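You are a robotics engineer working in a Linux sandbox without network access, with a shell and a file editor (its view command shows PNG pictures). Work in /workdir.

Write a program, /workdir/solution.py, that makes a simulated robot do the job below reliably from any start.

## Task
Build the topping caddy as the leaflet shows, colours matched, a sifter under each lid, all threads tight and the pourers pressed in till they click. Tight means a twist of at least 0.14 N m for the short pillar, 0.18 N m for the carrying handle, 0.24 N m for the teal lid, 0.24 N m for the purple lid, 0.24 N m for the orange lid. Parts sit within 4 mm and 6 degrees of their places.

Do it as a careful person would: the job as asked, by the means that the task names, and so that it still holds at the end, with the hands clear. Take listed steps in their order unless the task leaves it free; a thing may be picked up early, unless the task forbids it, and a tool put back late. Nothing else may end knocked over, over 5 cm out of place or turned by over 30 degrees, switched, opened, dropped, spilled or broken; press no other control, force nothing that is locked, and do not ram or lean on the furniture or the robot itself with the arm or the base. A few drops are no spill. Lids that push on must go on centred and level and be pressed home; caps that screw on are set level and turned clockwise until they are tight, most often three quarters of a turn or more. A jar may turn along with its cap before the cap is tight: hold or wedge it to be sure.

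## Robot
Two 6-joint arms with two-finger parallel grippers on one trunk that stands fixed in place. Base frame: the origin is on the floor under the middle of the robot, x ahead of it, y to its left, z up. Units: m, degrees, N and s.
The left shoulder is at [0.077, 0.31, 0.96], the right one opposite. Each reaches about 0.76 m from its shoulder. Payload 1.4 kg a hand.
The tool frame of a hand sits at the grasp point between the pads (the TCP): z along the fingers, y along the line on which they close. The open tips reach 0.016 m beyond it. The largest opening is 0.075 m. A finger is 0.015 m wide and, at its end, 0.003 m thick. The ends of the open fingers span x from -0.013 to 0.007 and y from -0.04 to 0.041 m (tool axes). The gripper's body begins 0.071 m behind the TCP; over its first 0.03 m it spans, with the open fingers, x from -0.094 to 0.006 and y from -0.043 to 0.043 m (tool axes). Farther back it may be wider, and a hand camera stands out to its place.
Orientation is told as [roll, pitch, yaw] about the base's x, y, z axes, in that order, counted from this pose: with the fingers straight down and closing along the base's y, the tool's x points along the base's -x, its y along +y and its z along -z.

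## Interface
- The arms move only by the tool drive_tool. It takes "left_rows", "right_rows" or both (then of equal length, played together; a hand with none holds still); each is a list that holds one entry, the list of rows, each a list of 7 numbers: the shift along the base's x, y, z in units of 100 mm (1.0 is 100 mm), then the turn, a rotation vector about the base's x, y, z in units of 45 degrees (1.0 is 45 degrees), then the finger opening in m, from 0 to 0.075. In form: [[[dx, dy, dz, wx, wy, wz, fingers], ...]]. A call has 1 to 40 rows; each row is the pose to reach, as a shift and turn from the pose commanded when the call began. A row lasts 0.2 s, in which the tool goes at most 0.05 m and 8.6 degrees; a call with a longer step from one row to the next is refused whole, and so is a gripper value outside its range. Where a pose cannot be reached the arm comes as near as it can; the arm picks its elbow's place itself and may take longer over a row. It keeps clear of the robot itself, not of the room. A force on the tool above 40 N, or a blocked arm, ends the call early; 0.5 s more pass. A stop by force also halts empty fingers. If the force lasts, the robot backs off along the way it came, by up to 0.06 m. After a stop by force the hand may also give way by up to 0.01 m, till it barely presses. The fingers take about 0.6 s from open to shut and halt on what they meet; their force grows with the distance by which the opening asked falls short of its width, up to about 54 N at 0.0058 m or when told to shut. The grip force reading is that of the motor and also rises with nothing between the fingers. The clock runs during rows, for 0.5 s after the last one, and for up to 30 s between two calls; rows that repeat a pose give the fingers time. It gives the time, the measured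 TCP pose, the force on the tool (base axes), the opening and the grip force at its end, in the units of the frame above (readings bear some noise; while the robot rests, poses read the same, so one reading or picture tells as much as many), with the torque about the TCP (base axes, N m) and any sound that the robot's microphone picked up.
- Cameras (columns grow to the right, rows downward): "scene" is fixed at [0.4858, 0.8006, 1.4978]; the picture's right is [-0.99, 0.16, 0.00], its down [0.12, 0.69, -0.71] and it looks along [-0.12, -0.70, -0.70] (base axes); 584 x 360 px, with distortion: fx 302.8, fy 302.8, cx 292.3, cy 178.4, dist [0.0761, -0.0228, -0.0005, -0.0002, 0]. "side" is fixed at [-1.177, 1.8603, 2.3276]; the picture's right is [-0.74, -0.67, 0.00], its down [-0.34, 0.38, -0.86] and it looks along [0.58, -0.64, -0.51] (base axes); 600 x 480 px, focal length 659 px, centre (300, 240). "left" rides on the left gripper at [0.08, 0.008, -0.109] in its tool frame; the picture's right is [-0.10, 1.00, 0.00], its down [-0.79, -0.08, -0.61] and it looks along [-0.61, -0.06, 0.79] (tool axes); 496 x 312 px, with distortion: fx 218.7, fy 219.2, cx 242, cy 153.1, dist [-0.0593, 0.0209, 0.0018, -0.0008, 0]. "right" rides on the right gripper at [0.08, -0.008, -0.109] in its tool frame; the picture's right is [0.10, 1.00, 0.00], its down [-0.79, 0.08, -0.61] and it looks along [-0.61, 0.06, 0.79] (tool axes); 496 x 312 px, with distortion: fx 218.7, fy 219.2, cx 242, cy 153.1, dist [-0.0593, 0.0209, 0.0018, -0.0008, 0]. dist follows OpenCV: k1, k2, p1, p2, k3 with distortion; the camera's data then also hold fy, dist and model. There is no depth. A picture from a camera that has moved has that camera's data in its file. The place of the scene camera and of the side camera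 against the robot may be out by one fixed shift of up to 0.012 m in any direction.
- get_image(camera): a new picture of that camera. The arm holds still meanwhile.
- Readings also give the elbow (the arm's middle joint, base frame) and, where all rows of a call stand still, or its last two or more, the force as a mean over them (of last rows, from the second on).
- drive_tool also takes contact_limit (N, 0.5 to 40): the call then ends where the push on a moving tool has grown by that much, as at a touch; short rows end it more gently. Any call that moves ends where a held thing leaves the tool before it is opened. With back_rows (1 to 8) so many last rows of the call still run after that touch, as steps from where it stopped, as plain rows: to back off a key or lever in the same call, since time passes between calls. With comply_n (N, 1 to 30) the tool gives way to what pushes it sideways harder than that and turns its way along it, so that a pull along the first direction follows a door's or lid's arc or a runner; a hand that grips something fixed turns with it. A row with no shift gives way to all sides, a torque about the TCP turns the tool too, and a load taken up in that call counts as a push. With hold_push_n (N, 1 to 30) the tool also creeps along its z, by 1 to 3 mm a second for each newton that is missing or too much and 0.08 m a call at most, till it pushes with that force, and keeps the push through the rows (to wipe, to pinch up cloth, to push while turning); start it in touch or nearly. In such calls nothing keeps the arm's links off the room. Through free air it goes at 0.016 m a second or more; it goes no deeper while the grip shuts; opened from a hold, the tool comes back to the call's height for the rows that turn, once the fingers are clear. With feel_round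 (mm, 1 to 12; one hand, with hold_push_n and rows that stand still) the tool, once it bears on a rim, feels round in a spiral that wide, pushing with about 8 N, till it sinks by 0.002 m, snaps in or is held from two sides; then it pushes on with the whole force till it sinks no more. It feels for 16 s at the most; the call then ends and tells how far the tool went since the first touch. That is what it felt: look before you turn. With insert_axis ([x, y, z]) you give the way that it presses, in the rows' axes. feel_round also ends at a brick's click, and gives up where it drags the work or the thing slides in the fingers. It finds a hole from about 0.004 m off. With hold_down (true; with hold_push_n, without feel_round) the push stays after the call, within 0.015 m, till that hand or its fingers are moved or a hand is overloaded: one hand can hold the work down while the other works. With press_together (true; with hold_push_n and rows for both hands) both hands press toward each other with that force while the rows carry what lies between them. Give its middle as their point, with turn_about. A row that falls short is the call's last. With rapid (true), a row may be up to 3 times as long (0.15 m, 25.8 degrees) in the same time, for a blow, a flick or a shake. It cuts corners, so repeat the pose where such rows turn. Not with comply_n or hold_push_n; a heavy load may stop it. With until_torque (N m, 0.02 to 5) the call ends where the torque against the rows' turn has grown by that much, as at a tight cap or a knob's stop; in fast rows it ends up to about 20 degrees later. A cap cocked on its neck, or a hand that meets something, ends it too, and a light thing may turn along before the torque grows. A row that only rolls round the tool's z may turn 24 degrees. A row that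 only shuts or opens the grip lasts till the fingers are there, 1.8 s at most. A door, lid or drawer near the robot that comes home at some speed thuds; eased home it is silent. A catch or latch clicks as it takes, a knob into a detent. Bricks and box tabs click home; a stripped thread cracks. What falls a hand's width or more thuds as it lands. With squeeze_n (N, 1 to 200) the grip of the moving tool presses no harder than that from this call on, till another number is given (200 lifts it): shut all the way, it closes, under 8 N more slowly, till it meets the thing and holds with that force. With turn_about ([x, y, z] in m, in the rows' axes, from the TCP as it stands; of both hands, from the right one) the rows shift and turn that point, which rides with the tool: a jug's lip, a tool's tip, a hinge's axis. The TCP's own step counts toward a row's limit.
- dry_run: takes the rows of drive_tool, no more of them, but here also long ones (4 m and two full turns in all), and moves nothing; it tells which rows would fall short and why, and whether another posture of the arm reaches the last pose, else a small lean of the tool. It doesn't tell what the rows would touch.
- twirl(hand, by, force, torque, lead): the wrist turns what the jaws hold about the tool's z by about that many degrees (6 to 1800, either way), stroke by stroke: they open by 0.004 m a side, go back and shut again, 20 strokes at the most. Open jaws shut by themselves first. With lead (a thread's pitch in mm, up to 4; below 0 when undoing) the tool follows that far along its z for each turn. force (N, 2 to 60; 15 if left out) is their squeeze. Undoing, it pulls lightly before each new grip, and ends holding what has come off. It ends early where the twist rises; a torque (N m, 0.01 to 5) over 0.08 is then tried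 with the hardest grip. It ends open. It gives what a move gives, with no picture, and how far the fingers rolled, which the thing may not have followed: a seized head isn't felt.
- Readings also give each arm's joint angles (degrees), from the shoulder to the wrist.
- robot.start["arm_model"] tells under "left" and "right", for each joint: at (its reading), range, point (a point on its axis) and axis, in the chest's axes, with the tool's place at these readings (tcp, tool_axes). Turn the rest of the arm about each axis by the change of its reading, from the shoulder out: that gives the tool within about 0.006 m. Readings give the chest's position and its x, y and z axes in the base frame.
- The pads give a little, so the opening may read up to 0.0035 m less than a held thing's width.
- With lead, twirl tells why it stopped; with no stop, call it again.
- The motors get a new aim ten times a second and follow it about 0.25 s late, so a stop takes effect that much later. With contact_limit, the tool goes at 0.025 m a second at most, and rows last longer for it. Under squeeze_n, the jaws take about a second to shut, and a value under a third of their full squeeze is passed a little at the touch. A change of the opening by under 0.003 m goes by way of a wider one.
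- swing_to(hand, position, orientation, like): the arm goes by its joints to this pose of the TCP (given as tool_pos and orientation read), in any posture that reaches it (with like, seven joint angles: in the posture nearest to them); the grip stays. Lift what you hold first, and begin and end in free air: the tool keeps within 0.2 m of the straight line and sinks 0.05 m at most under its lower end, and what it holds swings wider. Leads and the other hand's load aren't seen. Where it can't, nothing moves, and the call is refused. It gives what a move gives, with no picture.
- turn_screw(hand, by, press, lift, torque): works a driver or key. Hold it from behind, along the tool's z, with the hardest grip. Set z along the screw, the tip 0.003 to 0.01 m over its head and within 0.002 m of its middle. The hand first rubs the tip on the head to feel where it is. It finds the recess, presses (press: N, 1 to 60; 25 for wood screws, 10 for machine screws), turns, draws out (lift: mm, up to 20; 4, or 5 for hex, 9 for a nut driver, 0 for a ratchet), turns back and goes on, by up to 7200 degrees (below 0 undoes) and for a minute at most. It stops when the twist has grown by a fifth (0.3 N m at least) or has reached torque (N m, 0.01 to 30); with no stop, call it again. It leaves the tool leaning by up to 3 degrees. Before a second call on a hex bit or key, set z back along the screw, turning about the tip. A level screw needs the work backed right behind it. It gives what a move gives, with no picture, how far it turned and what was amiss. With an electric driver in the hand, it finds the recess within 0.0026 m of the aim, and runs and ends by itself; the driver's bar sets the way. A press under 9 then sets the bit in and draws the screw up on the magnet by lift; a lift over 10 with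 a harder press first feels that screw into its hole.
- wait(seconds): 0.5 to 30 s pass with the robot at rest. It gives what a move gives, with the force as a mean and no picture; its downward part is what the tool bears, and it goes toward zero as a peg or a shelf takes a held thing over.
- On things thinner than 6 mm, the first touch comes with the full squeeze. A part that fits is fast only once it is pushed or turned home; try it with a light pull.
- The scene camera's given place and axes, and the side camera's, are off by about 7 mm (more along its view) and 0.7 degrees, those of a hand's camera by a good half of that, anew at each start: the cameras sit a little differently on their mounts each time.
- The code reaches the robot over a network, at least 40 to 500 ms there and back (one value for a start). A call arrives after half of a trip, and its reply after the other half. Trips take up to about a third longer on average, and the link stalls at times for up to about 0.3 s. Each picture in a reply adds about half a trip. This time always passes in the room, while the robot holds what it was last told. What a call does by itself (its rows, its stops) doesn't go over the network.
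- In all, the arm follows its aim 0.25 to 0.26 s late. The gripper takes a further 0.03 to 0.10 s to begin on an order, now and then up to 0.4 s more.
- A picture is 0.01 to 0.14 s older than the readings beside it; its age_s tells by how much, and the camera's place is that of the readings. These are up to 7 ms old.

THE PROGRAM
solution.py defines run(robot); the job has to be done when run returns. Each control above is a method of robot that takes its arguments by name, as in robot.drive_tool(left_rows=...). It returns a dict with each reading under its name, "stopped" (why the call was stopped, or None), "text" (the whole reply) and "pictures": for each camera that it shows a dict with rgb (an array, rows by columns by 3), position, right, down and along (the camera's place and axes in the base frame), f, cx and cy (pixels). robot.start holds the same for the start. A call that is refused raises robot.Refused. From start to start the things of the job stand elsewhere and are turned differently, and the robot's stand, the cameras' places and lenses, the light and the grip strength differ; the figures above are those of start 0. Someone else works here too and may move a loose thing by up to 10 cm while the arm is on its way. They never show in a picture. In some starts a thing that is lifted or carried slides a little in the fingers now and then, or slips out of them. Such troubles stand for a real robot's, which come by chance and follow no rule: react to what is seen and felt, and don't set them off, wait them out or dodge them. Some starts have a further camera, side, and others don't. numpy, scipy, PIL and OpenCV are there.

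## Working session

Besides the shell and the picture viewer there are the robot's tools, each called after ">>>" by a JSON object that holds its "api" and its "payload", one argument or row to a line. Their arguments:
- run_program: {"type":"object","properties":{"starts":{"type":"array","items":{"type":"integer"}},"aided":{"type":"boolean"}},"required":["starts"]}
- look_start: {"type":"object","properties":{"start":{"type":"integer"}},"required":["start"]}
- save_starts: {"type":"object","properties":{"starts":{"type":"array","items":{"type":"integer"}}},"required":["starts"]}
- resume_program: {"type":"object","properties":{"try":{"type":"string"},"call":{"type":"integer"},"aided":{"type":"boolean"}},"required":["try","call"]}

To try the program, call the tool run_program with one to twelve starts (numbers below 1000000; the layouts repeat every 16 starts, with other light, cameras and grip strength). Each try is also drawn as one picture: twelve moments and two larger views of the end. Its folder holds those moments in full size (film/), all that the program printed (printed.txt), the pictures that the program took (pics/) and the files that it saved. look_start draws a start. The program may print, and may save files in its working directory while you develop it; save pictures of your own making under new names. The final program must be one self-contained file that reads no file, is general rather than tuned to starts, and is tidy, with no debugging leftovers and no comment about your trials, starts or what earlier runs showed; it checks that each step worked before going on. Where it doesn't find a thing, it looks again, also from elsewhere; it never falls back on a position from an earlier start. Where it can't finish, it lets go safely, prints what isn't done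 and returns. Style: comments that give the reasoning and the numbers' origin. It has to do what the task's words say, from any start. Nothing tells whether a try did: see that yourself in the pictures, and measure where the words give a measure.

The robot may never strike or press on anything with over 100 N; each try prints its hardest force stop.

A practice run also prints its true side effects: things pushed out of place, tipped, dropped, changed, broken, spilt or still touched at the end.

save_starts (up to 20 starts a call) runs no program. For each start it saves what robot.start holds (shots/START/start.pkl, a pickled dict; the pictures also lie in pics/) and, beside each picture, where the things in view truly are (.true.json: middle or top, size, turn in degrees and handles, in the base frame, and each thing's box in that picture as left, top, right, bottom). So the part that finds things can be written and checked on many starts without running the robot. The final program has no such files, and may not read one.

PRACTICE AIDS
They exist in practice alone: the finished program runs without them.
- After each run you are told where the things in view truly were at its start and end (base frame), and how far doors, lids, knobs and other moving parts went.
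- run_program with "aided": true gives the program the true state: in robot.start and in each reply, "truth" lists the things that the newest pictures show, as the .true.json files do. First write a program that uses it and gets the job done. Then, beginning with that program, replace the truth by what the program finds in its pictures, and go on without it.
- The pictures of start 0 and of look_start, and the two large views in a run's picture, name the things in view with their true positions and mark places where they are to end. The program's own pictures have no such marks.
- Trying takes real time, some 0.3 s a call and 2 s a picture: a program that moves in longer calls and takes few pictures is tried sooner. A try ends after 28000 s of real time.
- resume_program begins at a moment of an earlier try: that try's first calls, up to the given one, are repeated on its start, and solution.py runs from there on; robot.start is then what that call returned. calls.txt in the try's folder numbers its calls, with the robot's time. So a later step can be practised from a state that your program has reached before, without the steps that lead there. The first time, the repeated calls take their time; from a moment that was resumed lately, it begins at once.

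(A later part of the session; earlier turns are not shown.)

```bash
cd /workdir; cat src/a_math.py src/b_shapes.py src/c_belief.py
```

```text
"""Builds the topping caddy with two soft arms and their hand cameras."""
from collections import namedtuple
from itertools import product

import cv2
import numpy as np
from scipy.sparse.csgraph import dijkstra
from scipy.spatial import ConvexHull

MM = 0.001
DEG = np.pi / 180
TABLE = 0.74                                # height of the bench top
X, Y, Z = np.eye(3)
FINGERS_DOWN = np.diag([-1.0, 1.0, -1.0])   # tool axes at orientation [0, 0, 0]


# ------------------------------------------------------------------ geometry

def length(v):
    return float(np.linalg.norm(v))


def unit(v):
    return v / (np.linalg.norm(v, axis=-1, keepdims=True) + 1e-12)


def skew(v):
    return np.array([[0, -v[2], v[1]], [v[2], 0, -v[0]], [-v[1], v[0], 0]])


def rot(v):
    """Rotation matrix of a rotation vector."""
    return cv2.Rodrigues(np.array(v, float))[0]


def rotvec(R):
    v = np.array([R[2, 1] - R[1, 2], R[0, 2] - R[2, 0], R[1, 0] - R[0, 1]]) / 2
    sine, cosine = length(v), (np.trace(R) - 1) / 2
    if sine < 1e-6:
        return v if cosine > 0 else cv2.Rodrigues(np.array(R))[0].ravel()
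    return v * np.arctan2(sine, cosine) / sine


def squared_up(axes):
    """The rotation matrix nearest to three rounded axes."""
    u, _, vt = np.linalg.svd(np.array(axes, float).T)
    return u @ vt


def pose(p=(0, 0, 0), R=np.eye(3)):
    T = np.eye(4)
    T[:3, :3], T[:3, 3] = R, p
    return T


def inverse(T):
    return pose(-T[:3, :3].T @ T[:3, 3], T[:3, :3].T)


def apply(T, points):
    return points @ T[:3, :3].T + T[:3, 3]


def nudged(T, d):
    """T shifted by d[:3] and turned about its own origin by d[3:], in its parent's axes."""
    return pose(T[:3, 3] + d[:3], rot(d[3:6]) @ T[:3, :3])


def shifted(T, v):
    return pose(T[:3, 3] + v, T[:3, :3])


def turned(T, point, w):
    """T turned by the rotation vector w about a point."""
    R = rot(w)
    return pose(point + R @ (T[:3, 3] - point), R @ T[:3, :3])


def difference(A, B):
    """The nudge that takes B to A."""
    return np.concatenate([A[:3, 3] - B[:3, 3], rotvec(A[:3, :3] @ B[:3, :3].T)])


def lever(arm):
    """Carries a nudge over to a point that lies `arm` away on the same body."""
    M = np.eye(6)
    M[:3, 3:] = -skew(arm)
    return M


def both(R):
    return np.kron(np.eye(2), R)


def yaw_of(T):
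    return np.arctan2(T[1, 0], T[0, 0])


def tilt_of(T):
    return np.arccos(np.clip(T[2, 2], -1, 1))


def wrap(angle, period=2 * np.pi):
    return (angle + period / 2) % period - period / 2


def upright(p, yaw=0.0):
    return pose(p, rot(Z * yaw))


def hand_pose(p, heading, lean):
    """Tool pose with a level closing line, the fingers leaning from straight down toward `heading`."""
    return pose(p, rot(Z * heading) @ rot(-Y * lean) @ FINGERS_DOWN)


def heading_of(T):
    return np.arctan2(-T[0, 1], T[1, 1])


def spread(across, along, tilt, spin):
    """Standard deviations of a pose, from mm and degrees, with z as its axis."""
    return np.array([across * MM, across * MM, along * MM, tilt * DEG, tilt * DEG, spin * DEG])


# -------------------------------------------------------------------- shapes
# A solid answers two questions in its own frame: how far points are from it, and whether it
# lies between an eye and those points. It also lists the edges that an eye sees of it, each
# as (points, tangents, outward directions, material on the inner side).

EDGE_STEP = 2.0 * MM    # about 3 pixels at grasping distance, so that samples are independent


def circle(centre, radius):
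    a = np.linspace(0, 2 * np.pi, max(8, int(2 * np.pi * radius / EDGE_STEP)), endpoint=False)
    out = np.stack([np.cos(a), np.sin(a), 0 * a], 1)
    return centre + radius * out, np.stack([-out[:, 1], out[:, 0], 0 * a], 1), out


def line(a, b, outward, step=EDGE_STEP):
    n = max(1, round(length(b - a) / step))
    t = (np.arange(n)[:, None] + 0.5) / n
    return a + t * (b - a), np.tile(unit(b - a), (n, 1)), np.tile(outward, (n, 1))


class Lathe:
    """A solid of revolution: (radius, height, material up to the next point) in mm, bottom to top."""

    def __init__(self, *profile):
        self.rz = np.array([p[:2] for p in profile], float) * MM
        self.material = [p[2] if len(p) > 2 else None for p in profile]
        step = unit(np.diff(self.rz, axis=0))
        self.normal = np.stack([step[:, 1], -step[:, 0]], 1)
        rising = step[:, 1] > 0.01
        self.r0, self.z0 = self.rz[:-1][rising].T
        self.r1, self.z1 = self.rz[1:][rising].T

    def distance(self, P):
        r, z = np.hypot(P[:, :1], P[:, 1:2]), P[:, 2:]
        slope = (self.r1 - self.r0) / (self.z1 - self.z0)
        side = (r - self.r0 - slope * (np.clip(z, self.z0, self.z1) - self.z0)) / np.hypot(1, slope)
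        end = np.maximum(self.z0 - z, z - self.z1)
        return np.where((side > 0) & (end > 0), np.hypot(side, end), np.maximum(side, end)).min(1)

    def hides(self, eye, P, grow):
        d = P - eye
        dz = np.where(np.abs(d[:, 2:]) < 1e-6, 1e-6, d[:, 2:])
        ta, tb = (self.z0 - grow - eye[2]) / dz, (self.z1 + grow - eye[2]) / dz
        lo, hi = np.maximum(np.minimum(ta, tb), 0), np.minimum(np.maximum(ta, tb), 1)
        slope = (self.r1 - self.r0) / (self.z1 - self.z0)
        r, dr = self.r0 + grow + slope * (eye[2] - self.z0), slope * dz
        # Along a ray, (distance from the axis)^2 - (the cone's radius)^2 is a parabola.
        a = (d[:, :2] ** 2).sum(1, keepdims=True) - dr ** 2
        b = d[:, :2] @ eye[:2, None] - r * dr
        c = eye[:2] @ eye[:2] - r ** 2
        least = np.min([a * t * t + 2 * b * t + c for t in (lo, hi, np.clip(-b / (a + 1e-12), lo, hi))], 0)
        return ((lo < hi) & (least < 0) & (self.z1 - self.z0 > -2 * grow)).any(1)

    def edges(self, eye):
        far, bearing = np.hypot(eye[0], eye[1]), np.arctan2(eye[1], eye[0])
        for i, (nr, nz) in enumerate(self.normal):
            (r, z), (r1, z1), material = self.rz[i], self.rz[i + 1], self.material[i]
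            grazing = (nr * r - nz * (eye[2] - z)) / (nr * far + 1e-12)
            if material and nr > 0 and abs(grazing) < 1:
                for a in bearing + np.arccos(grazing) * np.array([-1, 1]):
                    out = np.array([np.cos(a), np.sin(a), 0])
                    yield *line(r * out + z * Z, r1 * out + z1 * Z, nr * out + nz * Z), material
            mr, mz = self.normal[i - 1]
            if i and material and self.material[i - 1] and mr * nz - mz * nr > 0:
                P, T, out = circle(z * Z, r)
                below, above = mr * out + mz * Z, nr * out + nz * Z
                keep = (((eye - P) * below).sum(1) > 0) != (((eye - P) * above).sum(1) > 0)
                yield P[keep], T[keep], (below + above)[keep], material


class Prism:
    """An upright convex prism (corners counter-clockwise, mm), perhaps with round holes."""

    def __init__(self, corners, z0, z1, material, holes=(), bore=0.0, floor=None):
        self.corners = np.c_[np.array(corners) * MM, np.zeros(len(corners))]
        self.next = np.roll(self.corners, -1, 0)
        self.normal = np.cross(unit(self.next - self.corners), Z)
        self.offset = (self.normal * self.corners).sum(1)
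        self.z0, self.z1, self.material = z0 * MM, z1 * MM, material
        self.holes, self.bore = np.array(holes).reshape(-1, 2), bore * MM
        self.floor = -1.0 if floor is None else floor * MM

    def outside(self, P):
        """Distance from the prism's outline, seen from above."""
        d = (P @ self.normal.T - self.offset).max(1)
        if self.bore:
            inside = self.bore - np.linalg.norm(P[:, None, :2] - self.holes, axis=2).min(1)
            d = np.maximum(d, np.minimum(inside, P[:, 2] - self.floor))
        return d

    def distance(self, P):
        return np.maximum(self.outside(P), np.maximum(self.z0 - P[:, 2], P[:, 2] - self.z1))

    def hides(self, eye, P, grow):
        hidden = np.zeros(len(P), bool)
        for z in np.linspace(self.z0 - grow, self.z1 + grow, 4):
            t = (z - eye[2]) / (P[:, 2] - eye[2] + 1e-9)
            hidden |= (t > 0) & (t < 1) & (self.outside(eye + t[:, None] * (P - eye)) < grow)
        return hidden

    def edges(self, eye):
        front = self.normal @ eye > self.offset
        step = EDGE_STEP * (2 if self.bore else 1)
        for i, (a, b, n) in enumerate(zip(self.corners, self.next, self.normal)):
            if front[i] != front[i - 1]:
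                yield *line(a + self.z0 * Z, a + self.z1 * Z, n + self.normal[i - 1]), self.material
            for z, up in ((self.z0, -1), (self.z1, 1)):
                # A block with blind pockets stands on the bench; shadow blurs its lower edges.
                if front[i] != (up * (eye[2] - z) > 0) and (up > 0 or self.floor < 0):
                    yield *line(a + z * Z, b + z * Z, n + up * Z, step), self.material
        for hole in self.holes:
            for z, up in ((self.z0, -1), (self.z1, 1)):
                P, T, out = circle(np.r_[hole, z], self.bore)
                if self.floor < 0:
                    keep = (((P - eye) * out).sum(1) > 0) != (up * (eye[2] - z) > 0)
                    yield P[keep], T[keep], (up * Z - out)[keep], self.material
                elif up > 0:        # a pocket's wall is darker than the top, so the whole rim shows
                    yield P, T, -out, 'rim'


class Mark:
    """A flat round patch of colour (mm) that faces up."""

    def __init__(self, centre, radius, material):
        self.ring, self.material = circle(np.array(centre) * MM, radius * MM), material

    def distance(self, P):
        return np.ones(len(P))

    def hides(self, eye, P, grow):
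        return np.zeros(len(P), bool)

    def edges(self, eye):
        up = eye - self.ring[0][0]
        if up[2] > 0.25 * length(up):       # at a flatter angle it melts into its surroundings
            yield *self.ring, self.material


class Dots(Mark):
    """Small dark holes in a flat top (mm). Each is sampled at its middle, across four directions."""

    def __init__(self, centres):
        a = np.tile(np.arange(4) * 45 * DEG, len(centres))[:, None]
        # The long tangents keep these samples from being thinned out.
        self.ring = np.repeat(centres, 4, 0) * MM, 20 * (np.cos(a) * Y - np.sin(a) * X), np.cos(a) * X + np.sin(a) * Y + 9 * Z
        self.material = 'hole'


def skin(solid, low, high, step, seeds=np.zeros((0, 3))):
    """Points on a solid's surface, about `step` apart, for collision checks."""
    fine = step / 4
    grid = np.stack(np.meshgrid(*[np.linspace(a, b, int((b - a) / fine) + 2) for a, b in zip(low, high)]), -1).reshape(-1, 3)
    depth = solid.distance(grid)
    on = (depth < 1e-4) & (depth > -fine)
    # Of the points in each cell, the one farthest from the middle is kept: it marks an edge if there is one.
    points = grid[on][np.argsort(-np.linalg.norm((grid[on] - (low + high) / 2) / (high - low), axis=1))]
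    return np.vstack([seeds, points[np.unique(np.round(points / step), axis=0, return_index=True)[1]]])


class Hull:
    """The convex hull of some points (mm)."""

    def __init__(self, corners, step=12):
        self.corners = np.array(corners, float) * MM
        hull = ConvexHull(self.corners)
        planes = np.unique(hull.equations.round(7), axis=0)
        self.normal, self.offset = planes[:, :3], -planes[:, 3]
        self.centre = self.corners.mean(0)
        self.size = np.linalg.norm(self.corners - self.centre, axis=1).max()
        self.skin = skin(self, self.corners.min(0), self.corners.max(0), step * MM, self.corners)

    def distance(self, P):
        return (P @ self.normal.T - self.offset).max(1)

    def hides(self, eye, P, grow):
        room, rate = self.offset + grow - self.normal @ eye, (P - eye) @ self.normal.T
        t = room / np.where(np.abs(rate) < 1e-9, 1e-9, rate)
        return np.where(rate < 0, t, 0).max(1).clip(0) < np.where(rate >= 0, t, 1).min(1).clip(None, 1)


def box(xs, ys, zs, step=14):
    return Hull([(x, y, z) for x in xs for y in ys for z in zs], step)


class Shape:
    """A part's solids. Its main material shows at the height `anchor`. One that is not round may have probes:
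    (point, material, whether that material shows there)."""

    def __init__(self, kind, radius, height, material, anchor, solids, symmetry=None, probes=()):
        self.kind, self.material, self.solids, self.probes = kind, material, solids, probes
        self.radius, self.height, self.anchor = radius * MM, height * MM, anchor * MM
        self.symmetry = symmetry and symmetry * DEG     # None: the same all round
        self.centre, self.size = Z * self.height / 2, np.hypot(self.radius, self.height / 2)
        reach = self.radius * (X + Y)
        self.skin = skin(self, -reach, reach + Z * self.height, np.clip(self.radius / 3, 6 * MM, 16 * MM))

    def distance(self, P):
        return np.min([s.distance(P) for s in self.solids], 0)

    def footprint(self, P):
        """How far points are from the shape as seen from above, holes left out."""
        if self.symmetry and self.radius > 0.05:
            return np.linalg.norm(np.maximum(np.abs(P[:, :2]) - np.abs(self.skin[:, :2]).max(0), 0), axis=1)
        return np.hypot(P[:, 0], P[:, 1]) - self.radius

    def hides(self, eye, P, grow):
        return np.any([s.hides(eye, P, grow) for s in self.solids], 0)

    def edges(self, eye):
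        P, T, out, material = join([e for s in self.solids for e in s.edges(eye)])
        keep = ~self.hides(eye, P + 0.5 * MM * unit(out), -0.3 * MM)
        return P[keep], T[keep], out[keep], material[keep]


def join(edges):
    return (*(np.vstack([e[i] for e in edges]) for i in range(3)),
            np.concatenate([np.full(len(e[0]), MATERIALS.index(e[3])) for e in edges]))


# Sizes in mm, measured by fitting these models to close-up pictures of the parts.
OILS, SPICES = ('yellow', 'red', 'green'), ('orange', 'purple', 'teal')
MATERIALS = (*OILS, *SPICES, 'wood', 'rim', 'black', 'steel', 'hole')
# The base's x runs along the two rows and its y from the shakers' row to the cruets' row.
POCKETS = {'green': (-78, 52), 'red': (0, 52), 'yellow': (78, 52),
           'teal': (-78, -52), 'purple': (0, -52), 'orange': (78, -52)}
BOARD = np.array([(116, 88), (-116, 88), (-116, -88), (116, -88)])
HOLES = np.array(list(POCKETS.values())) * MM
BASE_TOP, POCKET_FLOOR, STUD_TOP = 23, 11, 34

BASE = Shape('base', 146, STUD_TOP, 'wood', BASE_TOP, [
    Prism(BOARD * 0.998, 0, BASE_TOP, 'wood', HOLES, 24.9, POCKET_FLOOR),
    Lathe((3, BASE_TOP), (3, STUD_TOP)),
    *[Mark((*xy, 11.4), 17.9, colour) for colour, xy in POCKETS.items()]], 360,
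    [(np.r_[xy, 11.4] * MM, colour, 1) for colour, xy in POCKETS.items()]
    + [(np.array([x, y, BASE_TOP]) * MM, 'wood', 1) for x in (-39, 39) for y in (-60, 60)])
PLATE = Shape('plate', 146, 22, 'black', 4, [
    Prism(BOARD, 0, 4, 'black', HOLES, 25.5),
    Lathe((15, 4), (15, 22))], 180,
    [(np.r_[hole, 0], 'black', 0) for hole in HOLES]
    + [(np.array([x, y, 4]) * MM, 'black', 1) for x, y in ((-39, 60), (39, 60), (-39, -60), (39, -60), (-100, 0), (100, 0))])
PILLAR = Shape('pillar', 13, 57, 'steel', 18, [
    Prism([(12.8 * np.cos(a), 12.8 * np.sin(a)) for a in np.arange(6) * 60 * DEG], 0, 26, 'steel'),
    Lathe((2.9, 26, 'steel'), (2.9, 56, 'steel'), (2, 57, 'steel'), (0, 57))], 60)
HANDLE = Shape('handle', 16, 134, 'wood', 118, [
    Lathe((0, 0), (12, 0), (12, 14), (10.3, 14, 'wood'), (8.7, 95, 'wood'), (15.7, 108.5, 'wood'), (15.7, 126, 'wood'),
          (7.6, 133.4, 'wood'), (0, 133.4))])
SIFTER_DOTS = np.array([(0, 0, 18)] + [(9.5 * np.cos(a * DEG), 9.5 * np.sin(a * DEG), 18) for a in (0, 60, 120, 180, 300)])
SIFTER = Shape('sifter', 21, 18, 'hole', 18, [
    Lathe((0, 0), (17.5, 0), (17.5, 8, 'steel'), (21, 8, 'steel'), (21, 16.7, 'steel'), (20, 18, 'steel'), (0, 18)),
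    Dots(SIFTER_DOTS)], 360, [(dot * MM, 'hole', 1) for dot in SIFTER_DOTS])


def cruet_shape(c):     # the label, from 55 to 80 mm, has no contrast against the bench
    return Shape('cruet', 23.5, 135, c, 110, [
        Lathe((0, 0, c), (21.4, 0, c), (22.4, 1, c), (22.8, 55), (23, 80, c), (23, 93, c), (19.5, 102, c),
              (11.6, 114.5, c), (11.6, 133.5, c), (11, 134.3, c), (0, 134.3))])


def pourer_shape(c):
    return Shape('pourer', 13, 60, c, 17, [
        Lathe((0, 0), (8, 0), (8, 14, c), (12.6, 14, c), (12.6, 27, c), (7, 27), (4.5, 33, 'steel'), (2.7, 59),
              (0, 59))])


def shaker_shape(c):
    return Shape('shaker', 23.5, 88, c, 84, [
        Lathe((0, 0, c), (21.6, 0, c), (22.6, 1, c), (22.8, 42), (23, 66, c), (23, 76, c), (21.7, 77.5, c),
              (21.6, 86.5, c), (21, 87.4, c), (0, 87.4))])


def lid_shape(c):
    return Shape('lid', 26, 22, c, 12, [Lathe((0, 0, c), (25.7, 0, c), (25.9, 21, c), (25.4, 22, c), (0, 22))])


# The gripper in its tool frame, measured in pictures taken by the other hand. A finger is told
# by its sections (z, x from, x to, y from, y to), with y counted outward from its pad.
FINGER = [(16, -6, 7, 0, 2.5), (-6, -24, 7.5, 0.5, 9), (-33, -46, 8, 2, 19), (-50, -93, 8, 3, 29), (-66, -93, 8, 3, 29)]
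FINGER_HULLS = [Hull([(x, y, z) for z, x0, x1, y0, y1 in pair for x in (x0, x1) for y in (y0, y1)], step)
                for *pair, step in zip(FINGER, FINGER[1:], (6, 9, 12, 14))]
PALM_HULLS = [box((-94, 6), (-50, 50), (-86, -58)), box((-94, -14), (-30, 30), (-190, -86))]
CAMERA_HULL = box((66, 104), (-22, 22), (-136, -98))
# A finger's outline as its own camera sees it: up the slanted edge, round the tip, down the back.
FINGER_OUTLINE = np.array([(-41.2, 1.7, -25.5), (-7.8, -0.3, 10.6), (2.85, -0.05, 15.75), (7.5, 1.85, 16.8),
                           (6.9, 7.6, -12.1), (7.2, 14.7, -29.8)]) * MM
FINGER_OUTWARD = np.array([(-1, -1, 0), (0, -1, 1), (1, 0, 1), (1, 1, 0), (1, 1, 0.0)])


def finger_edges(width):
    corners = FINGER_OUTLINE + Y * width / 2
    return join([(*line(a * mirror, b * mirror, out * mirror), 'black') for mirror in (1, X - Y + Z)
                 for a, b, out in zip(corners, corners[1:], FINGER_OUTWARD)])


def hand_solids(side, width):
    """The gripper as (solid, its pose in the tool frame)."""
    fingers = [pose(Y * s * width / 2, np.diag([1.0, s, 1])) for s in (1, -1)]
    return ([(hull, T) for T in fingers for hull in FINGER_HULLS] + [(hull, pose()) for hull in PALM_HULLS]
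            + [(CAMERA_HULL, pose(Y * (0.008 if side == 'left' else -0.008)))])

# -------------------------------------------------------------------- belief
# One Kalman filter holds the errors of both arms, of the cameras' mounts and of every part's
# pose. A picture only tells where a part is relative to a camera; the filter shares that out.

class Belief:
    def __init__(self):
        self.cov = np.zeros((0, 0))
        self.owners = []

    def add(self, owner, sigma):
        n, m = len(self.cov), len(sigma)
        self.cov = np.pad(self.cov, (0, m))
        self.cov[n:, n:] = np.diag(np.square(sigma))
        self.owners.append(owner)
        return slice(n, n + m)

    def replace(self, slot, J, sigma):
        """The states in `slot` become J times the old state, plus fresh noise."""
        rows = J @ self.cov
        self.cov[slot, :], self.cov[:, slot] = rows, rows.T
        self.cov[slot, slot] = rows @ J.T + np.diag(np.square(sigma))

    def loosen(self, slot, sigma, axes=np.eye(3)):
        self.cov[slot, slot] += both(axes) @ np.diag(np.square(sigma)) @ both(axes).T

    def correct(self, J, before, found, after):
        """J times the state had covariance `before`; it was `found`, with covariance `after`."""
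        gain = np.linalg.solve(before, J @ self.cov).T
        self.cov -= gain @ (before - after) @ gain.T
        self.cov = (self.cov + self.cov.T) / 2
        step = gain @ found
        for owner in self.owners:
            owner.correct(step[owner.slot])

    def observe(self, J, found, sigma):
        """J times the state was measured as `found`, with independent errors `sigma`."""
        before = J @ self.cov @ J.T + 1e-14 * np.eye(len(J))
        gain = before @ np.linalg.inv(before + np.diag(np.square(sigma)))
        self.correct(J, before, gain @ found, before - gain @ before)


class Body:
    """Something with a pose in the room (`world`) that depends on the filter's state (`jacobian`)."""

    def relative_jacobian(self, other):
        if other is None:
            return self.jacobian()
        return self.jacobian() - lever(self.world()[:3, 3] - other.world()[:3, 3]) @ other.jacobian()


class Frame(Body):
    """An uncertain pose, relative to a parent frame or (parent None) to the room."""

    def __init__(self, belief, parent, local, sigma):
        self.belief, self.parent, self.local = belief, parent, local
        self.slot = belief.add(self, sigma)

    def correct(self, step):
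        self.local = nudged(self.local, step)

    def world(self):
        return self.parent.world() @ self.local if self.parent else self.local

    def jacobian(self):
        """How the pose in the room is nudged by each of the filter's states."""
        if self.parent:
            R = self.parent.world()[:3, :3]
            J = lever(R @ self.local[:3, 3]) @ self.parent.jacobian()
        else:
            R, J = np.eye(3), np.zeros((6, len(self.belief.cov)))
        J[:, self.slot] += both(R)
        return J

    def hand_over(self, parent, sigma):
        """From now on it rides with `parent`; the change may have disturbed it by `sigma`."""
        T = parent.world() if parent else np.eye(4)
        J = both(T[:3, :3].T) @ self.relative_jacobian(parent)
        self.parent, self.local = parent, inverse(T) @ self.world()
        self.belief.replace(self.slot, J, sigma)

    def put(self, parent, local, sigma):
        """Forgets what was known and takes it to be at `local`."""
        self.parent, self.local = parent, local
        self.belief.replace(self.slot, np.zeros((6, len(self.belief.cov))), sigma)


class Part(Frame):
    def __init__(self, belief, name, shape, foot=TABLE):
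        super().__init__(belief, None, pose(), np.zeros(6))
        self.name, self.shape = name, shape
        self.foot = foot        # the height at which it is laid out
        self.known = False
        self.sightings = self.misses = 0

    def middle(self):
        return apply(self.world(), Z * self.shape.height / 2)
```

```bash
cd /workdir; cat src/d_arm.py src/g_motion.py
```

```text
# ----------------------------------------------------------------------- arm

# Link sizes from robot.start['arm_model'].
SHOULDER, SHOULDER_OFFSET, UPPER_ARM, FOREARM, WRIST = np.array([0.06, 0.3, 0]), 0.02, 0.264, (0.245, 0.060), 0.074
WRIST_IN_TOOL = np.array([-0.044, 0, -0.1663])
GEAR = np.array([80, 80, 80, 10, 10, 10.0])     # N m/rad, from the lag of each joint under load
STRAIGHT = 34 * DEG     # with the elbow straighter than this, the hand strays from its readings by up to 15 mm
OPEN = 0.075
# How the true arm differs from its readings, as (usual value, spread). Fitted to camera poses that
# were measured against the parts; this model leaves 0.4 mm and 0.06 degrees unexplained.
ZERO_ERRORS = np.zeros(6), np.array([1.2, 1, 1, 3, 2.5, 2.5]) * DEG
BENDING = np.array([0, .05, .01, .3, .6, 0]) * DEG, np.array([0, .03, .03, .2, .4, 0]) * DEG   # per N m of weight
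REST = np.zeros(6), np.array([.06, .06, .08, .1, .1, .1]) * DEG     # new with each REST_RANGE of motion
STAND = np.r_[0, 0, 0, 0, -0.75 * DEG, 0], np.r_[13 * MM, 4 * MM, 4 * MM, 0.3 * DEG, 0.45 * DEG, 0]
REST_RANGE = 15 * DEG
SLACK = np.array([.12, .02, 0, .02, .05, .04]) * DEG    # a joint trails its motor by this much
FRICTION = np.array([.11, .25, .15, .12, .13, .15]) * DEG   # and the motor trails its command by this much
TURNOVER = 0.08 * DEG       # a smaller step back is not worth reversing a joint for


class Arm(Body):
    """Kinematics of one arm, with what is learned about how its readings err."""

    def __init__(self, belief, side, start):
        self.belief, self.side, self.sign = belief, side, 1 if side == 'left' else -1
        model = start['arm_model'][side]
        self.limits = np.array([r for r, axis in zip(model['range'], model['axis']) if length(axis)]) * DEG
        self.shoulder = start['chest position'] + SHOULDER * [1, self.sign, 1]

        self.errors, sigma = np.hstack([ZERO_ERRORS, BENDING, REST, STAND])
        self.slot = belief.add(self, sigma)
        self.joints, self.slack = np.zeros(6), np.zeros(6)
        self.read(start)
        self.command = self.reading         # the pose that rows are counted from
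        self.sense = np.zeros(6)            # from -1 to 1, the way that each joint last moved
        self.sag = np.zeros(6)              # how far the joints hang off their command, friction and load aside
        self.load = 0.0                     # the weight (N) that the hand bears
        self.aim = min(self.width, OPEN)
        self.held = None
        self.whites = []

        # The camera's reported place is the tool reading plus the mount, plus a fixed shift.
        picture = start['pictures'][side]
        axes = squared_up([picture[k] for k in ('right', 'down', 'along')])
        self.mount = pose([0.080, 0.0078 * self.sign, -0.1094], self.reading[:3, :3].T @ axes)
        self.camera_shift = picture['position'] - (self.reading @ self.mount)[:3, 3]
        self.camera = Frame(belief, self, self.mount, np.zeros(6))
        belief.loosen(self.camera.slot, spread(2.5, 5, 0.3, 0.3), self.mount[:3, :3])

    def stand(self):
        return nudged(pose(self.shoulder), self.errors[18:])

    def chain(self, q):
        """Where the tool and the joints truly are at true joint angles q (..., 6)."""
        T, points, _ = self.ideal_chain(q)
        S = self.stand() @ pose(-self.shoulder)
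        return S @ T, apply(S, points)

    def solve(self, T):
        """The true joint angles for true tool poses T (..., 4, 4)."""
        return self.ideal_solve(pose(self.shoulder) @ inverse(self.stand()) @ np.asarray(T))

    def ideal_chain(self, q):
        """Tool poses at joint angles q as the robot reckons them, with each joint's point and axis."""
        q1, q2, q3, q4, q5, q6 = np.moveaxis(q[..., None], -2, 0)
        bearing, fore, pitch = -self.sign * q1, q2 + q3 - np.pi / 2, q2 + q3 + q4 - np.pi

        def turn(a, b, angle):
            return np.cos(angle) * a + np.sin(angle) * b, np.cos(angle) * b - np.sin(angle) * a

        out, side = turn(X, Y, bearing)
        (up3, out3), (up4, out4) = turn(Z, out, fore), turn(Z, out, pitch)
        side5, up5 = turn(side, up4, self.sign * (q5 - np.pi / 2))
        out6, side6 = turn(out4, side5, self.sign * q6)
        p2 = self.shoulder + SHOULDER_OFFSET * out
        p3 = p2 + UPPER_ARM * turn(Z, out, q2)[0]
        p4 = p3 + FOREARM[0] * out3 + FOREARM[1] * up3
        p5 = p4 - WRIST * up4
        T = np.zeros(q.shape[:-1] + (4, 4))
        T[..., :3, :3] = np.stack([-out6, side6, -up5], -1)
        T[..., :3, 3], T[..., 3, 3] = p5 - T[..., :3, :3] @ WRIST_IN_TOOL, 1
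        return (T, np.stack([self.shoulder + 0 * out, p2, p3, p4, p5, p5], -2),
                np.stack([-self.sign * Z + 0 * out, side, side, side, self.sign * out4, self.sign * up5], -2))

    def forward(self, q):
        T, points, axes = self.ideal_chain(q)
        return T, np.vstack([np.cross(axes, T[:3, 3] - points).T, axes.T])

    def ideal_solve(self, T):
        """The reverse of `ideal_chain`, elbow up. Out of reach, the elbow is straight."""
        wrist = T[..., :3, 3] + T[..., :3, :3] @ WRIST_IN_TOOL - self.shoulder
        bearing = np.arctan2(wrist[..., 1], wrist[..., 0])
        c, s, R = np.cos(bearing)[..., None], np.sin(bearing)[..., None], T[..., :3, :3] @ FINGERS_DOWN
        out, side = c * R[..., 0, :] + s * R[..., 1, :], c * R[..., 1, :] - s * R[..., 0, :]
        pitch = np.arctan2(out[..., 2], R[..., 2, 2])
        r = np.hypot(wrist[..., 0], wrist[..., 1]) + WRIST * np.sin(pitch) - SHOULDER_OFFSET
        z = wrist[..., 2] + WRIST * np.cos(pitch)
        fore = np.hypot(*FOREARM)
        bend = np.arccos(np.clip((r * r + z * z - UPPER_ARM ** 2 - fore ** 2) / (2 * UPPER_ARM * fore), -1, 1))
        q2 = np.arctan2(r, z) - np.arctan2(fore * np.sin(bend), UPPER_ARM + fore * np.cos(bend))
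        q3 = bend + np.arctan2(FOREARM[1], FOREARM[0])
        return np.stack([-self.sign * bearing, q2, q3, pitch + np.pi - q2 - q3,
                         np.pi / 2 - self.sign * np.arcsin(np.clip(side[..., 2], -1, 1)),
                         self.sign * np.arctan2(side[..., 0], side[..., 1])], -1)

    def room(self, q):
        """How far true joint angles q, and their readings, are from a limit or a straight elbow."""
        low = np.maximum(self.limits[:, 0], np.r_[-np.inf, -np.inf, STRAIGHT, -np.inf, 10 * DEG, -np.inf])
        pair = np.stack([q, self.as_read(q)])
        return np.minimum(pair - low, self.limits[:, 1] - pair).min((0, -1))

    def error_terms(self, q):
        """True minus read joint angles are this matrix times the joints' errors."""
        T, points, axes = self.ideal_chain(q)
        # Rough masses (kg) at the elbow, the wrist and the palm; the filter learns the scale.
        palm = T[..., :3, 3] + T[..., :3, :3] @ [-0.044, 0, -0.12]
        weight = sum((np.cross(at[..., None, :] - points, -9.8 * kg * Z) * axes).sum(-1) * (np.arange(6) < carriers)
                     for kg, at, carriers in ((1.2, points[..., 2, :], 2), (1.0, points[..., 3, :], 3), (1.0, palm, 6)))
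        one = np.ones_like(q)
        return np.concatenate([one, weight, one], -1)[..., None, :] * np.tile(np.eye(6), 3)

    def as_read(self, q):
        """What the joints read when they truly stand at q."""
        return q - self.error_terms(q - self.errors[:6]) @ self.errors[:18] - self.slack

    def springs(self, q):
        """How far the joints at postures q give way per unit of force and torque about the TCP."""
        T, points, axes = self.chain(q)[0], *self.ideal_chain(q)[1:]
        return np.concatenate([np.cross(axes, T[..., None, :3, 3] - points), axes], -1) / GEAR[:, None]

    def commands(self, postures, wrench):
        """The poses to command so that the arm passes these true postures while the tool exerts `wrench`."""
        senses = []
        for step in np.diff(postures, axis=0, prepend=self.posture()[None]):
            self.sense = np.clip(self.sense + step / TURNOVER, -1, 1)
            senses.append(self.sense)
        lead = (self.springs(postures) @ (wrench + np.r_[Z * self.load, 0, 0, 0])[..., None])[..., 0]
        return self.ideal_chain(self.as_read(postures) + self.slack + self.sag + (FRICTION + SLACK) * senses + lead)[0]

    def strain(self):
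        """How far the joints are held back from their command by something other than friction and load."""
        return (self.ideal_solve(self.command) - self.joints - self.sag - FRICTION * self.sense
                - self.springs(self.posture())[:, 2] * self.load)

    def wrench(self):
        """The force and torque that the tool exerts: the joints are springs, and finer gauges than the force reading."""
        return np.linalg.solve(self.springs(self.posture()), self.strain())

    def correct(self, step):
        self.errors = self.errors + step
        self.state = None

    def now(self):
        if self.state is None:
            terms = self.error_terms(self.joints)
            q = self.joints + terms @ self.errors[:18] + self.slack
            T = self.chain(q)[0]
            self.state = T, np.hstack([self.forward(q)[1] @ terms, lever(T[:3, 3] - self.shoulder)]), q
        return self.state

    def world(self):
        return self.now()[0]

    def posture(self):
        return self.now()[2]

    def jacobian(self):
        J = np.zeros((6, len(self.belief.cov)))
        J[:, self.slot] = self.now()[1]
        return J

    def bearing(self, point):
        return np.arctan2(point[1] - self.shoulder[1], point[0] - self.shoulder[0])

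    def read(self, reply):
        roll, pitch, yaw = np.array(reply[self.side + '_orientation']) * DEG
        self.width = reply[self.side + '_grip_width']
        self.note(pose(reply[self.side + '_tool_pos'], rot(Z * yaw) @ rot(Y * pitch) @ rot(X * roll) @ FINGERS_DOWN))

    def note(self, reading):
        """Takes a new tool reading. It is finer than the joint readings, so the joints follow from it."""
        q = self.ideal_solve(reading)
        self.slack = np.clip(self.slack - (q - self.joints), -SLACK, SLACK)
        keep = np.exp(-np.abs(q - self.joints).max() / REST_RANGE)
        if keep < 0.995:
            rest = slice(self.slot.start + 12, self.slot.start + 18)
            self.errors[12:18] *= keep
            self.belief.replace(rest, keep * np.eye(len(self.belief.cov))[rest], np.sqrt(1 - keep ** 2) * REST[1])
        self.reading, self.joints, self.state = reading, q, None

    def note_way(self, commands):
        """The side from which each joint came to its end decides where its slack lies."""
        way = self.ideal_solve(np.array(commands))
        for q in way - way[-1]:
            self.slack = np.where(np.abs(q) > 1 * DEG, np.sign(q) * SLACK, self.slack)
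        self.state = None

    def note_picture(self, picture):
        axes = squared_up([picture[k] for k in ('right', 'down', 'along')])
        self.note(pose(picture['position'] - self.camera_shift, axes) @ inverse(self.mount))


# -------------------------------------------------------------------- motion

MARGIN = 18 * MM            # kept on free moves: the arm trails its rows and cuts their corners
ROW = 0.2                   # seconds that a row lasts
FAR = 40 * MM               # clearances beyond this are not worked out
SWEEP = np.array([0.5, 0.45, 0.4, 0.25, 0.2, 0.14])     # m that the hand moves per radian of each joint
LINKS = [(1, 2, 0.040), (2, 3, 0.038), (3, 4, 0.042)]   # from joint, to joint, half thickness
SHELF = box((-150, 150), (-500, 500), (700, 915), 100)     # the arms stand on it


class Trouble(Exception):
    """A step did not go as it should."""


def ease(n):
    """n fractions up to 1 that start and end gently."""
    t = np.arange(1, n + 1) / n
    return (t + t * t * (3 - 2 * t)) / 2


def between(A, B, fractions):
    d = difference(B, A)
    return np.array([nudged(A, d * t) for t in fractions])


class Mover(Bench):
    """Moves the arms by their true poses, round all that is known to be in the way."""

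    def call(self, control, **arguments):
        reply = getattr(self.robot, control)(**arguments)
        for arm in self.arms:
            arm.read(reply)
        return reply

    def clearance(self, arm, q, width=None, ignore=(), support=None):
        """For postures q (n, 6), the least distance of arm, hand and load from all else.
        The fingertips may come close to `support`, on which the part that they are to hold stands."""
        T, joints = arm.chain(np.asarray(q))
        groups = [apply(place, solid.skin) for solid, place in hand_solids(arm.side, arm.aim if width is None else width)]
        tips = (0, len(FINGER_HULLS)) if support else ()
        if arm.held:
            groups.append(apply(arm.held.local, arm.held.shape.skin))
        things = [p for p in self.things() if p not in ignore and p.parent is not arm]
        obstacles = [(p.shape, p.world()) for p in things]
        other = self.other(arm)
        if other not in ignore:
            obstacles += [(solid, other.world() @ place) for solid, place in hand_solids(other.side, other.width)]
        obstacles += [(SHELF, pose())] + [(LEAFLET, pose())] * (LEAFLET not in ignore)
        # As long as a part is not found, it may stand anywhere.
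        floor = max([TABLE] + [p.foot + p.shape.height for p in self.missing()])
        least = np.full(len(T), FAR)
        centres = np.array([apply(place, solid.centre) for solid, place in obstacles])
        sizes = np.array([solid.size for solid, _ in obstacles])
        for k, P in enumerate(groups):
            if k not in tips:
                least = np.minimum(least, (T[:, 2, :3] @ P.T).min(1) + T[:, 2, 3] - floor)
            middle = P.mean(0)
            reach = np.linalg.norm(P - middle, axis=1).max()
            near = np.linalg.norm((T[:, :3, :3] @ middle + T[:, :3, 3])[:, None] - centres, axis=2) - sizes - reach < FAR
            if k in tips and support in things:
                near[:, things.index(support)] = False
            for j in np.flatnonzero(near.any(0)):
                solid, place = obstacles[j]
                i = np.flatnonzero(near[:, j])
                M = inverse(place) @ T[i]
                i, M = (a[solid.distance(M[:, :3, :3] @ middle + M[:, :3, 3]) - reach < least[i]] for a in (i, M))
                if len(i):
                    Q = P @ M[:, :3, :3].transpose(0, 2, 1) + M[:, None, :3, 3]
                    least[i] = np.minimum(least[i], solid.distance(Q.reshape(-1, 3)).reshape(len(i), -1).min(1))
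        balls, radii = link_balls(joints)
        for solid, place in obstacles[:-2]:
            gap = solid.distance(apply(inverse(place), balls.reshape(-1, 3))).reshape(len(T), -1) - radii
            least = np.minimum(least, gap.min(1))
        if other not in ignore:
            theirs = link_balls(other.chain(other.posture())[1])[0]
            mine = np.concatenate([balls, (T @ [-0.044, 0, -0.09, 1])[:, None, :3]], 1)
            least = np.minimum(least, np.linalg.norm(mine[:, :, None] - theirs, axis=3).min((1, 2)) - 0.11)
        return least

    def route(self, arm, goal, ignore=()):
        """Postures to pass on the way to `goal`: the shortest safe way over some raised and drawn-back ones."""
        ends = np.array([arm.posture(), goal])
        spare = np.minimum(self.clearance(arm, ends, ignore=ignore), MARGIN)
        stops = np.array([shifted(T, up * Z - back * unit((T[:3, 3] - arm.shoulder) * [1, 1, 0]))
                          for T in arm.chain(np.vstack([ends, ends.mean(0)]))[0]
                          for up in (0, 0.03, 0.06, 0.1, 0.15, 0.21, 0.28) for back in (0, 0.04, 0.09, 0.16) if up or back])
        q = arm.solve(stops)
        q = np.vstack([ends, q[arm.room(q) > 2 * DEG]])
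        cost = np.linalg.norm((q[:, None] - q) * SWEEP, axis=2)
        cost = cost + 0.02 * (cost > 0)
        checked = set()
        for _ in range(250):
            distance, before = dijkstra(cost, indices=1, return_predecessors=True)
            if np.isinf(distance[0]):
                break
            way = [0]
            while way[-1] != 1:
                way.append(before[way[-1]])
            for a, b in zip(way, way[1:]):
                if (a, b) not in checked:
                    n = int(cost[a, b] / 0.012) + 2
                    along = q[a] + np.linspace(0, 1, n)[:, None] * (q[b] - q[a])
                    # Near its ends a way may be as tight as they are.
                    gone = np.linalg.norm((along[:, None] - ends) * SWEEP, axis=2)
                    need = np.minimum(MARGIN, (spare - 1 * MM + 0.15 * gone).min(1))
                    tight = self.clearance(arm, along, ignore=ignore) < need
                    if tight.any():
                        cost[a, b] = cost[b, a] = 0
                        for node, bad in ((a, tight[0]), (b, tight[-1])):
                            if bad:
                                cost[node], cost[:, node] = 0, 0
                        break
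                    checked.add((a, b))
            else:
                return q[way]
        raise Trouble(f'no safe way for the {arm.side} arm')

    def drive(self, arm, postures, widths=None, wrench=None, **options):
        """Sends true postures as rows. Without a `wrench` to exert the hand is in free air, and its sag is learned."""
        reply = self.send(arm, arm.commands(np.asarray(postures), np.zeros(6) if wrench is None else wrench), widths, **options)
        if wrench is None and not reply['stopped']:
            # A move ends half a millimetre off at random, so only part of a small miss is put down to sag.
            miss = arm.strain()
            arm.sag = arm.sag + miss - 0.5 * np.clip(miss, -0.25 * DEG, 0.25 * DEG)
        return reply

    def glide(self, arm, T, speed=0.06, **options):
        """A straight move to the tool pose T, at about `speed` (m/s)."""
        d = difference(T, arm.world())
        n = int(max(length(d[:3]), 0.12 * length(d[3:])) / (speed * ROW)) + 1
        return self.drive(arm, arm.solve(between(arm.world(), T, np.r_[ease(n), 1])), **options)

    def settle(self, arm, T, tolerance=1.2 * MM):
        """Brings the tool to T in free air. Friction leaves each move a little short, so it takes a few."""
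        for _ in range(3):
            d = difference(T, arm.world())
            self.note('settle', arm, d)  # DEV
            if length(d[:3]) < tolerance and length(d[3:]) < tolerance / 0.1:
                break
            self.glide(arm, T)

    def send(self, arm, commands, widths=None, **options):
        """Sends commanded poses as rows; a step too long for one row is split."""
        rows, last = [], arm.command
        for T, width in zip(commands, np.broadcast_to(arm.aim if widths is None else widths, len(commands))):
            d = difference(T, last)
            n = int(max(length(d[:3]) / 0.048, length(d[3:]) / (8.4 * DEG))) + 1
            rows += [(S, width) for S in between(last, T, np.arange(1, n + 1) / n)]
            last = T
        for i in range(0, len(rows), 40):
            numbers = [[*(difference(T, arm.command) / np.repeat([0.1, 45 * DEG], 3)), width] for T, width in rows[i:i + 40]]
            reply = self.call('drive_tool', **{arm.side + '_rows': [np.round(numbers, 6).tolist()]}, **options)
            arm.command, arm.aim = rows[i:i + 40][-1]
            self.note('drive', arm, reply)  # DEV
            if reply['stopped']:
                arm.command, arm.sense = arm.reading, np.zeros(6)
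                break
            arm.note_way([T for T, _ in rows[i:i + 40]])
        return reply

    def travel(self, arm, T, width=None, ignore=()):
        """A free move to the tool pose T."""
        goal = arm.solve(T)
        if arm.room(goal) < 0:
            raise Trouble(f'out of the {arm.side} arm\'s reach')
        if width is not None:
            arm.aim = width
        way = self.route(arm, goal, ignore)
        postures = []
        for a, b in zip(way, way[1:]):
            d = difference(*arm.chain(np.array([a, b]))[0])
            n = int(max(length(d[:3]) / 0.028, length(d[3:]) / (6 * DEG))) + 2
            postures += list(a + ease(n)[:, None] * (b - a))
        reply = self.drive(arm, postures + postures[-1:])
        if reply['stopped']:
            raise Trouble(f'the {arm.side} arm was stopped on its way: {reply["stopped"]}')

    def vantage(self, arm, point, far=0.28, heading=0.0, elevation=55 * DEG, ignore=()):
        """A safe pose with a clear view of a point, as near as may be to the wishes. Headings count from the arm's own."""
        options, costs = [], []
        for d, turn, lean, angle in product((0.16, 0.2, 0.24, 0.28, 0.33, 0.39), np.arange(-75, 76, 15) * DEG,
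                                            np.arange(-10, 61, 10) * DEG, (13 * DEG, 20 * DEG)):
            # The camera sees past the fingers from 2 to 30 degrees ahead of the tool's z.
            T = hand_pose(point, arm.bearing(point) + turn, lean)
            options.append(shifted(T, -T[:3, :3] @ (arm.mount[:3, 3] + d * np.array([-np.sin(angle), 0, np.cos(angle)]))))
            costs.append(((d - far) / 0.05) ** 2 + ((turn - heading) / 0.35) ** 2 + ((np.pi / 2 - lean - angle - elevation) / 0.2) ** 2)
        options = np.array(options)[np.argsort(costs)]
        q = arm.solve(options)
        options, q = (a[arm.room(q) > 4 * DEG] for a in (options, q))
        screens = [s for owner, group in self.screens(arm).items() if owner is not arm and owner not in ignore for s in group]
        for i in range(0, len(q), 20):
            for T, gap in zip(options[i:i + 20], self.clearance(arm, q[i:i + 20])):
                if gap > MARGIN + 5 * MM and not hidden(screens, (T @ arm.mount)[:3, 3], point[None])[0]:
                    return T
        raise Trouble(f'the {arm.side} camera cannot get a view')

    def look_at(self, arm, point, *wishes, **more):
        self.travel(arm, self.vantage(arm, np.asarray(point), *wishes, **more))
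        return self.look(arm)

    def park(self, arm):
        """Draws a hand back to its own side, above the bench's edge."""
        self.travel(arm, hand_pose([0.29, 0.40 * arm.sign, 0.97], 0.3 * arm.sign, 10 * DEG))


def link_balls(joints):
    """An arm's links as rows of balls: their centres (..., n, 3) and radii."""
    t = np.linspace(0, 1, 6)[:, None]
    return (np.concatenate([joints[..., a, None, :] * (1 - t) + joints[..., b, None, :] * t for a, b, _ in LINKS], -2),
            np.repeat([radius for _, _, radius in LINKS], len(t)))
```

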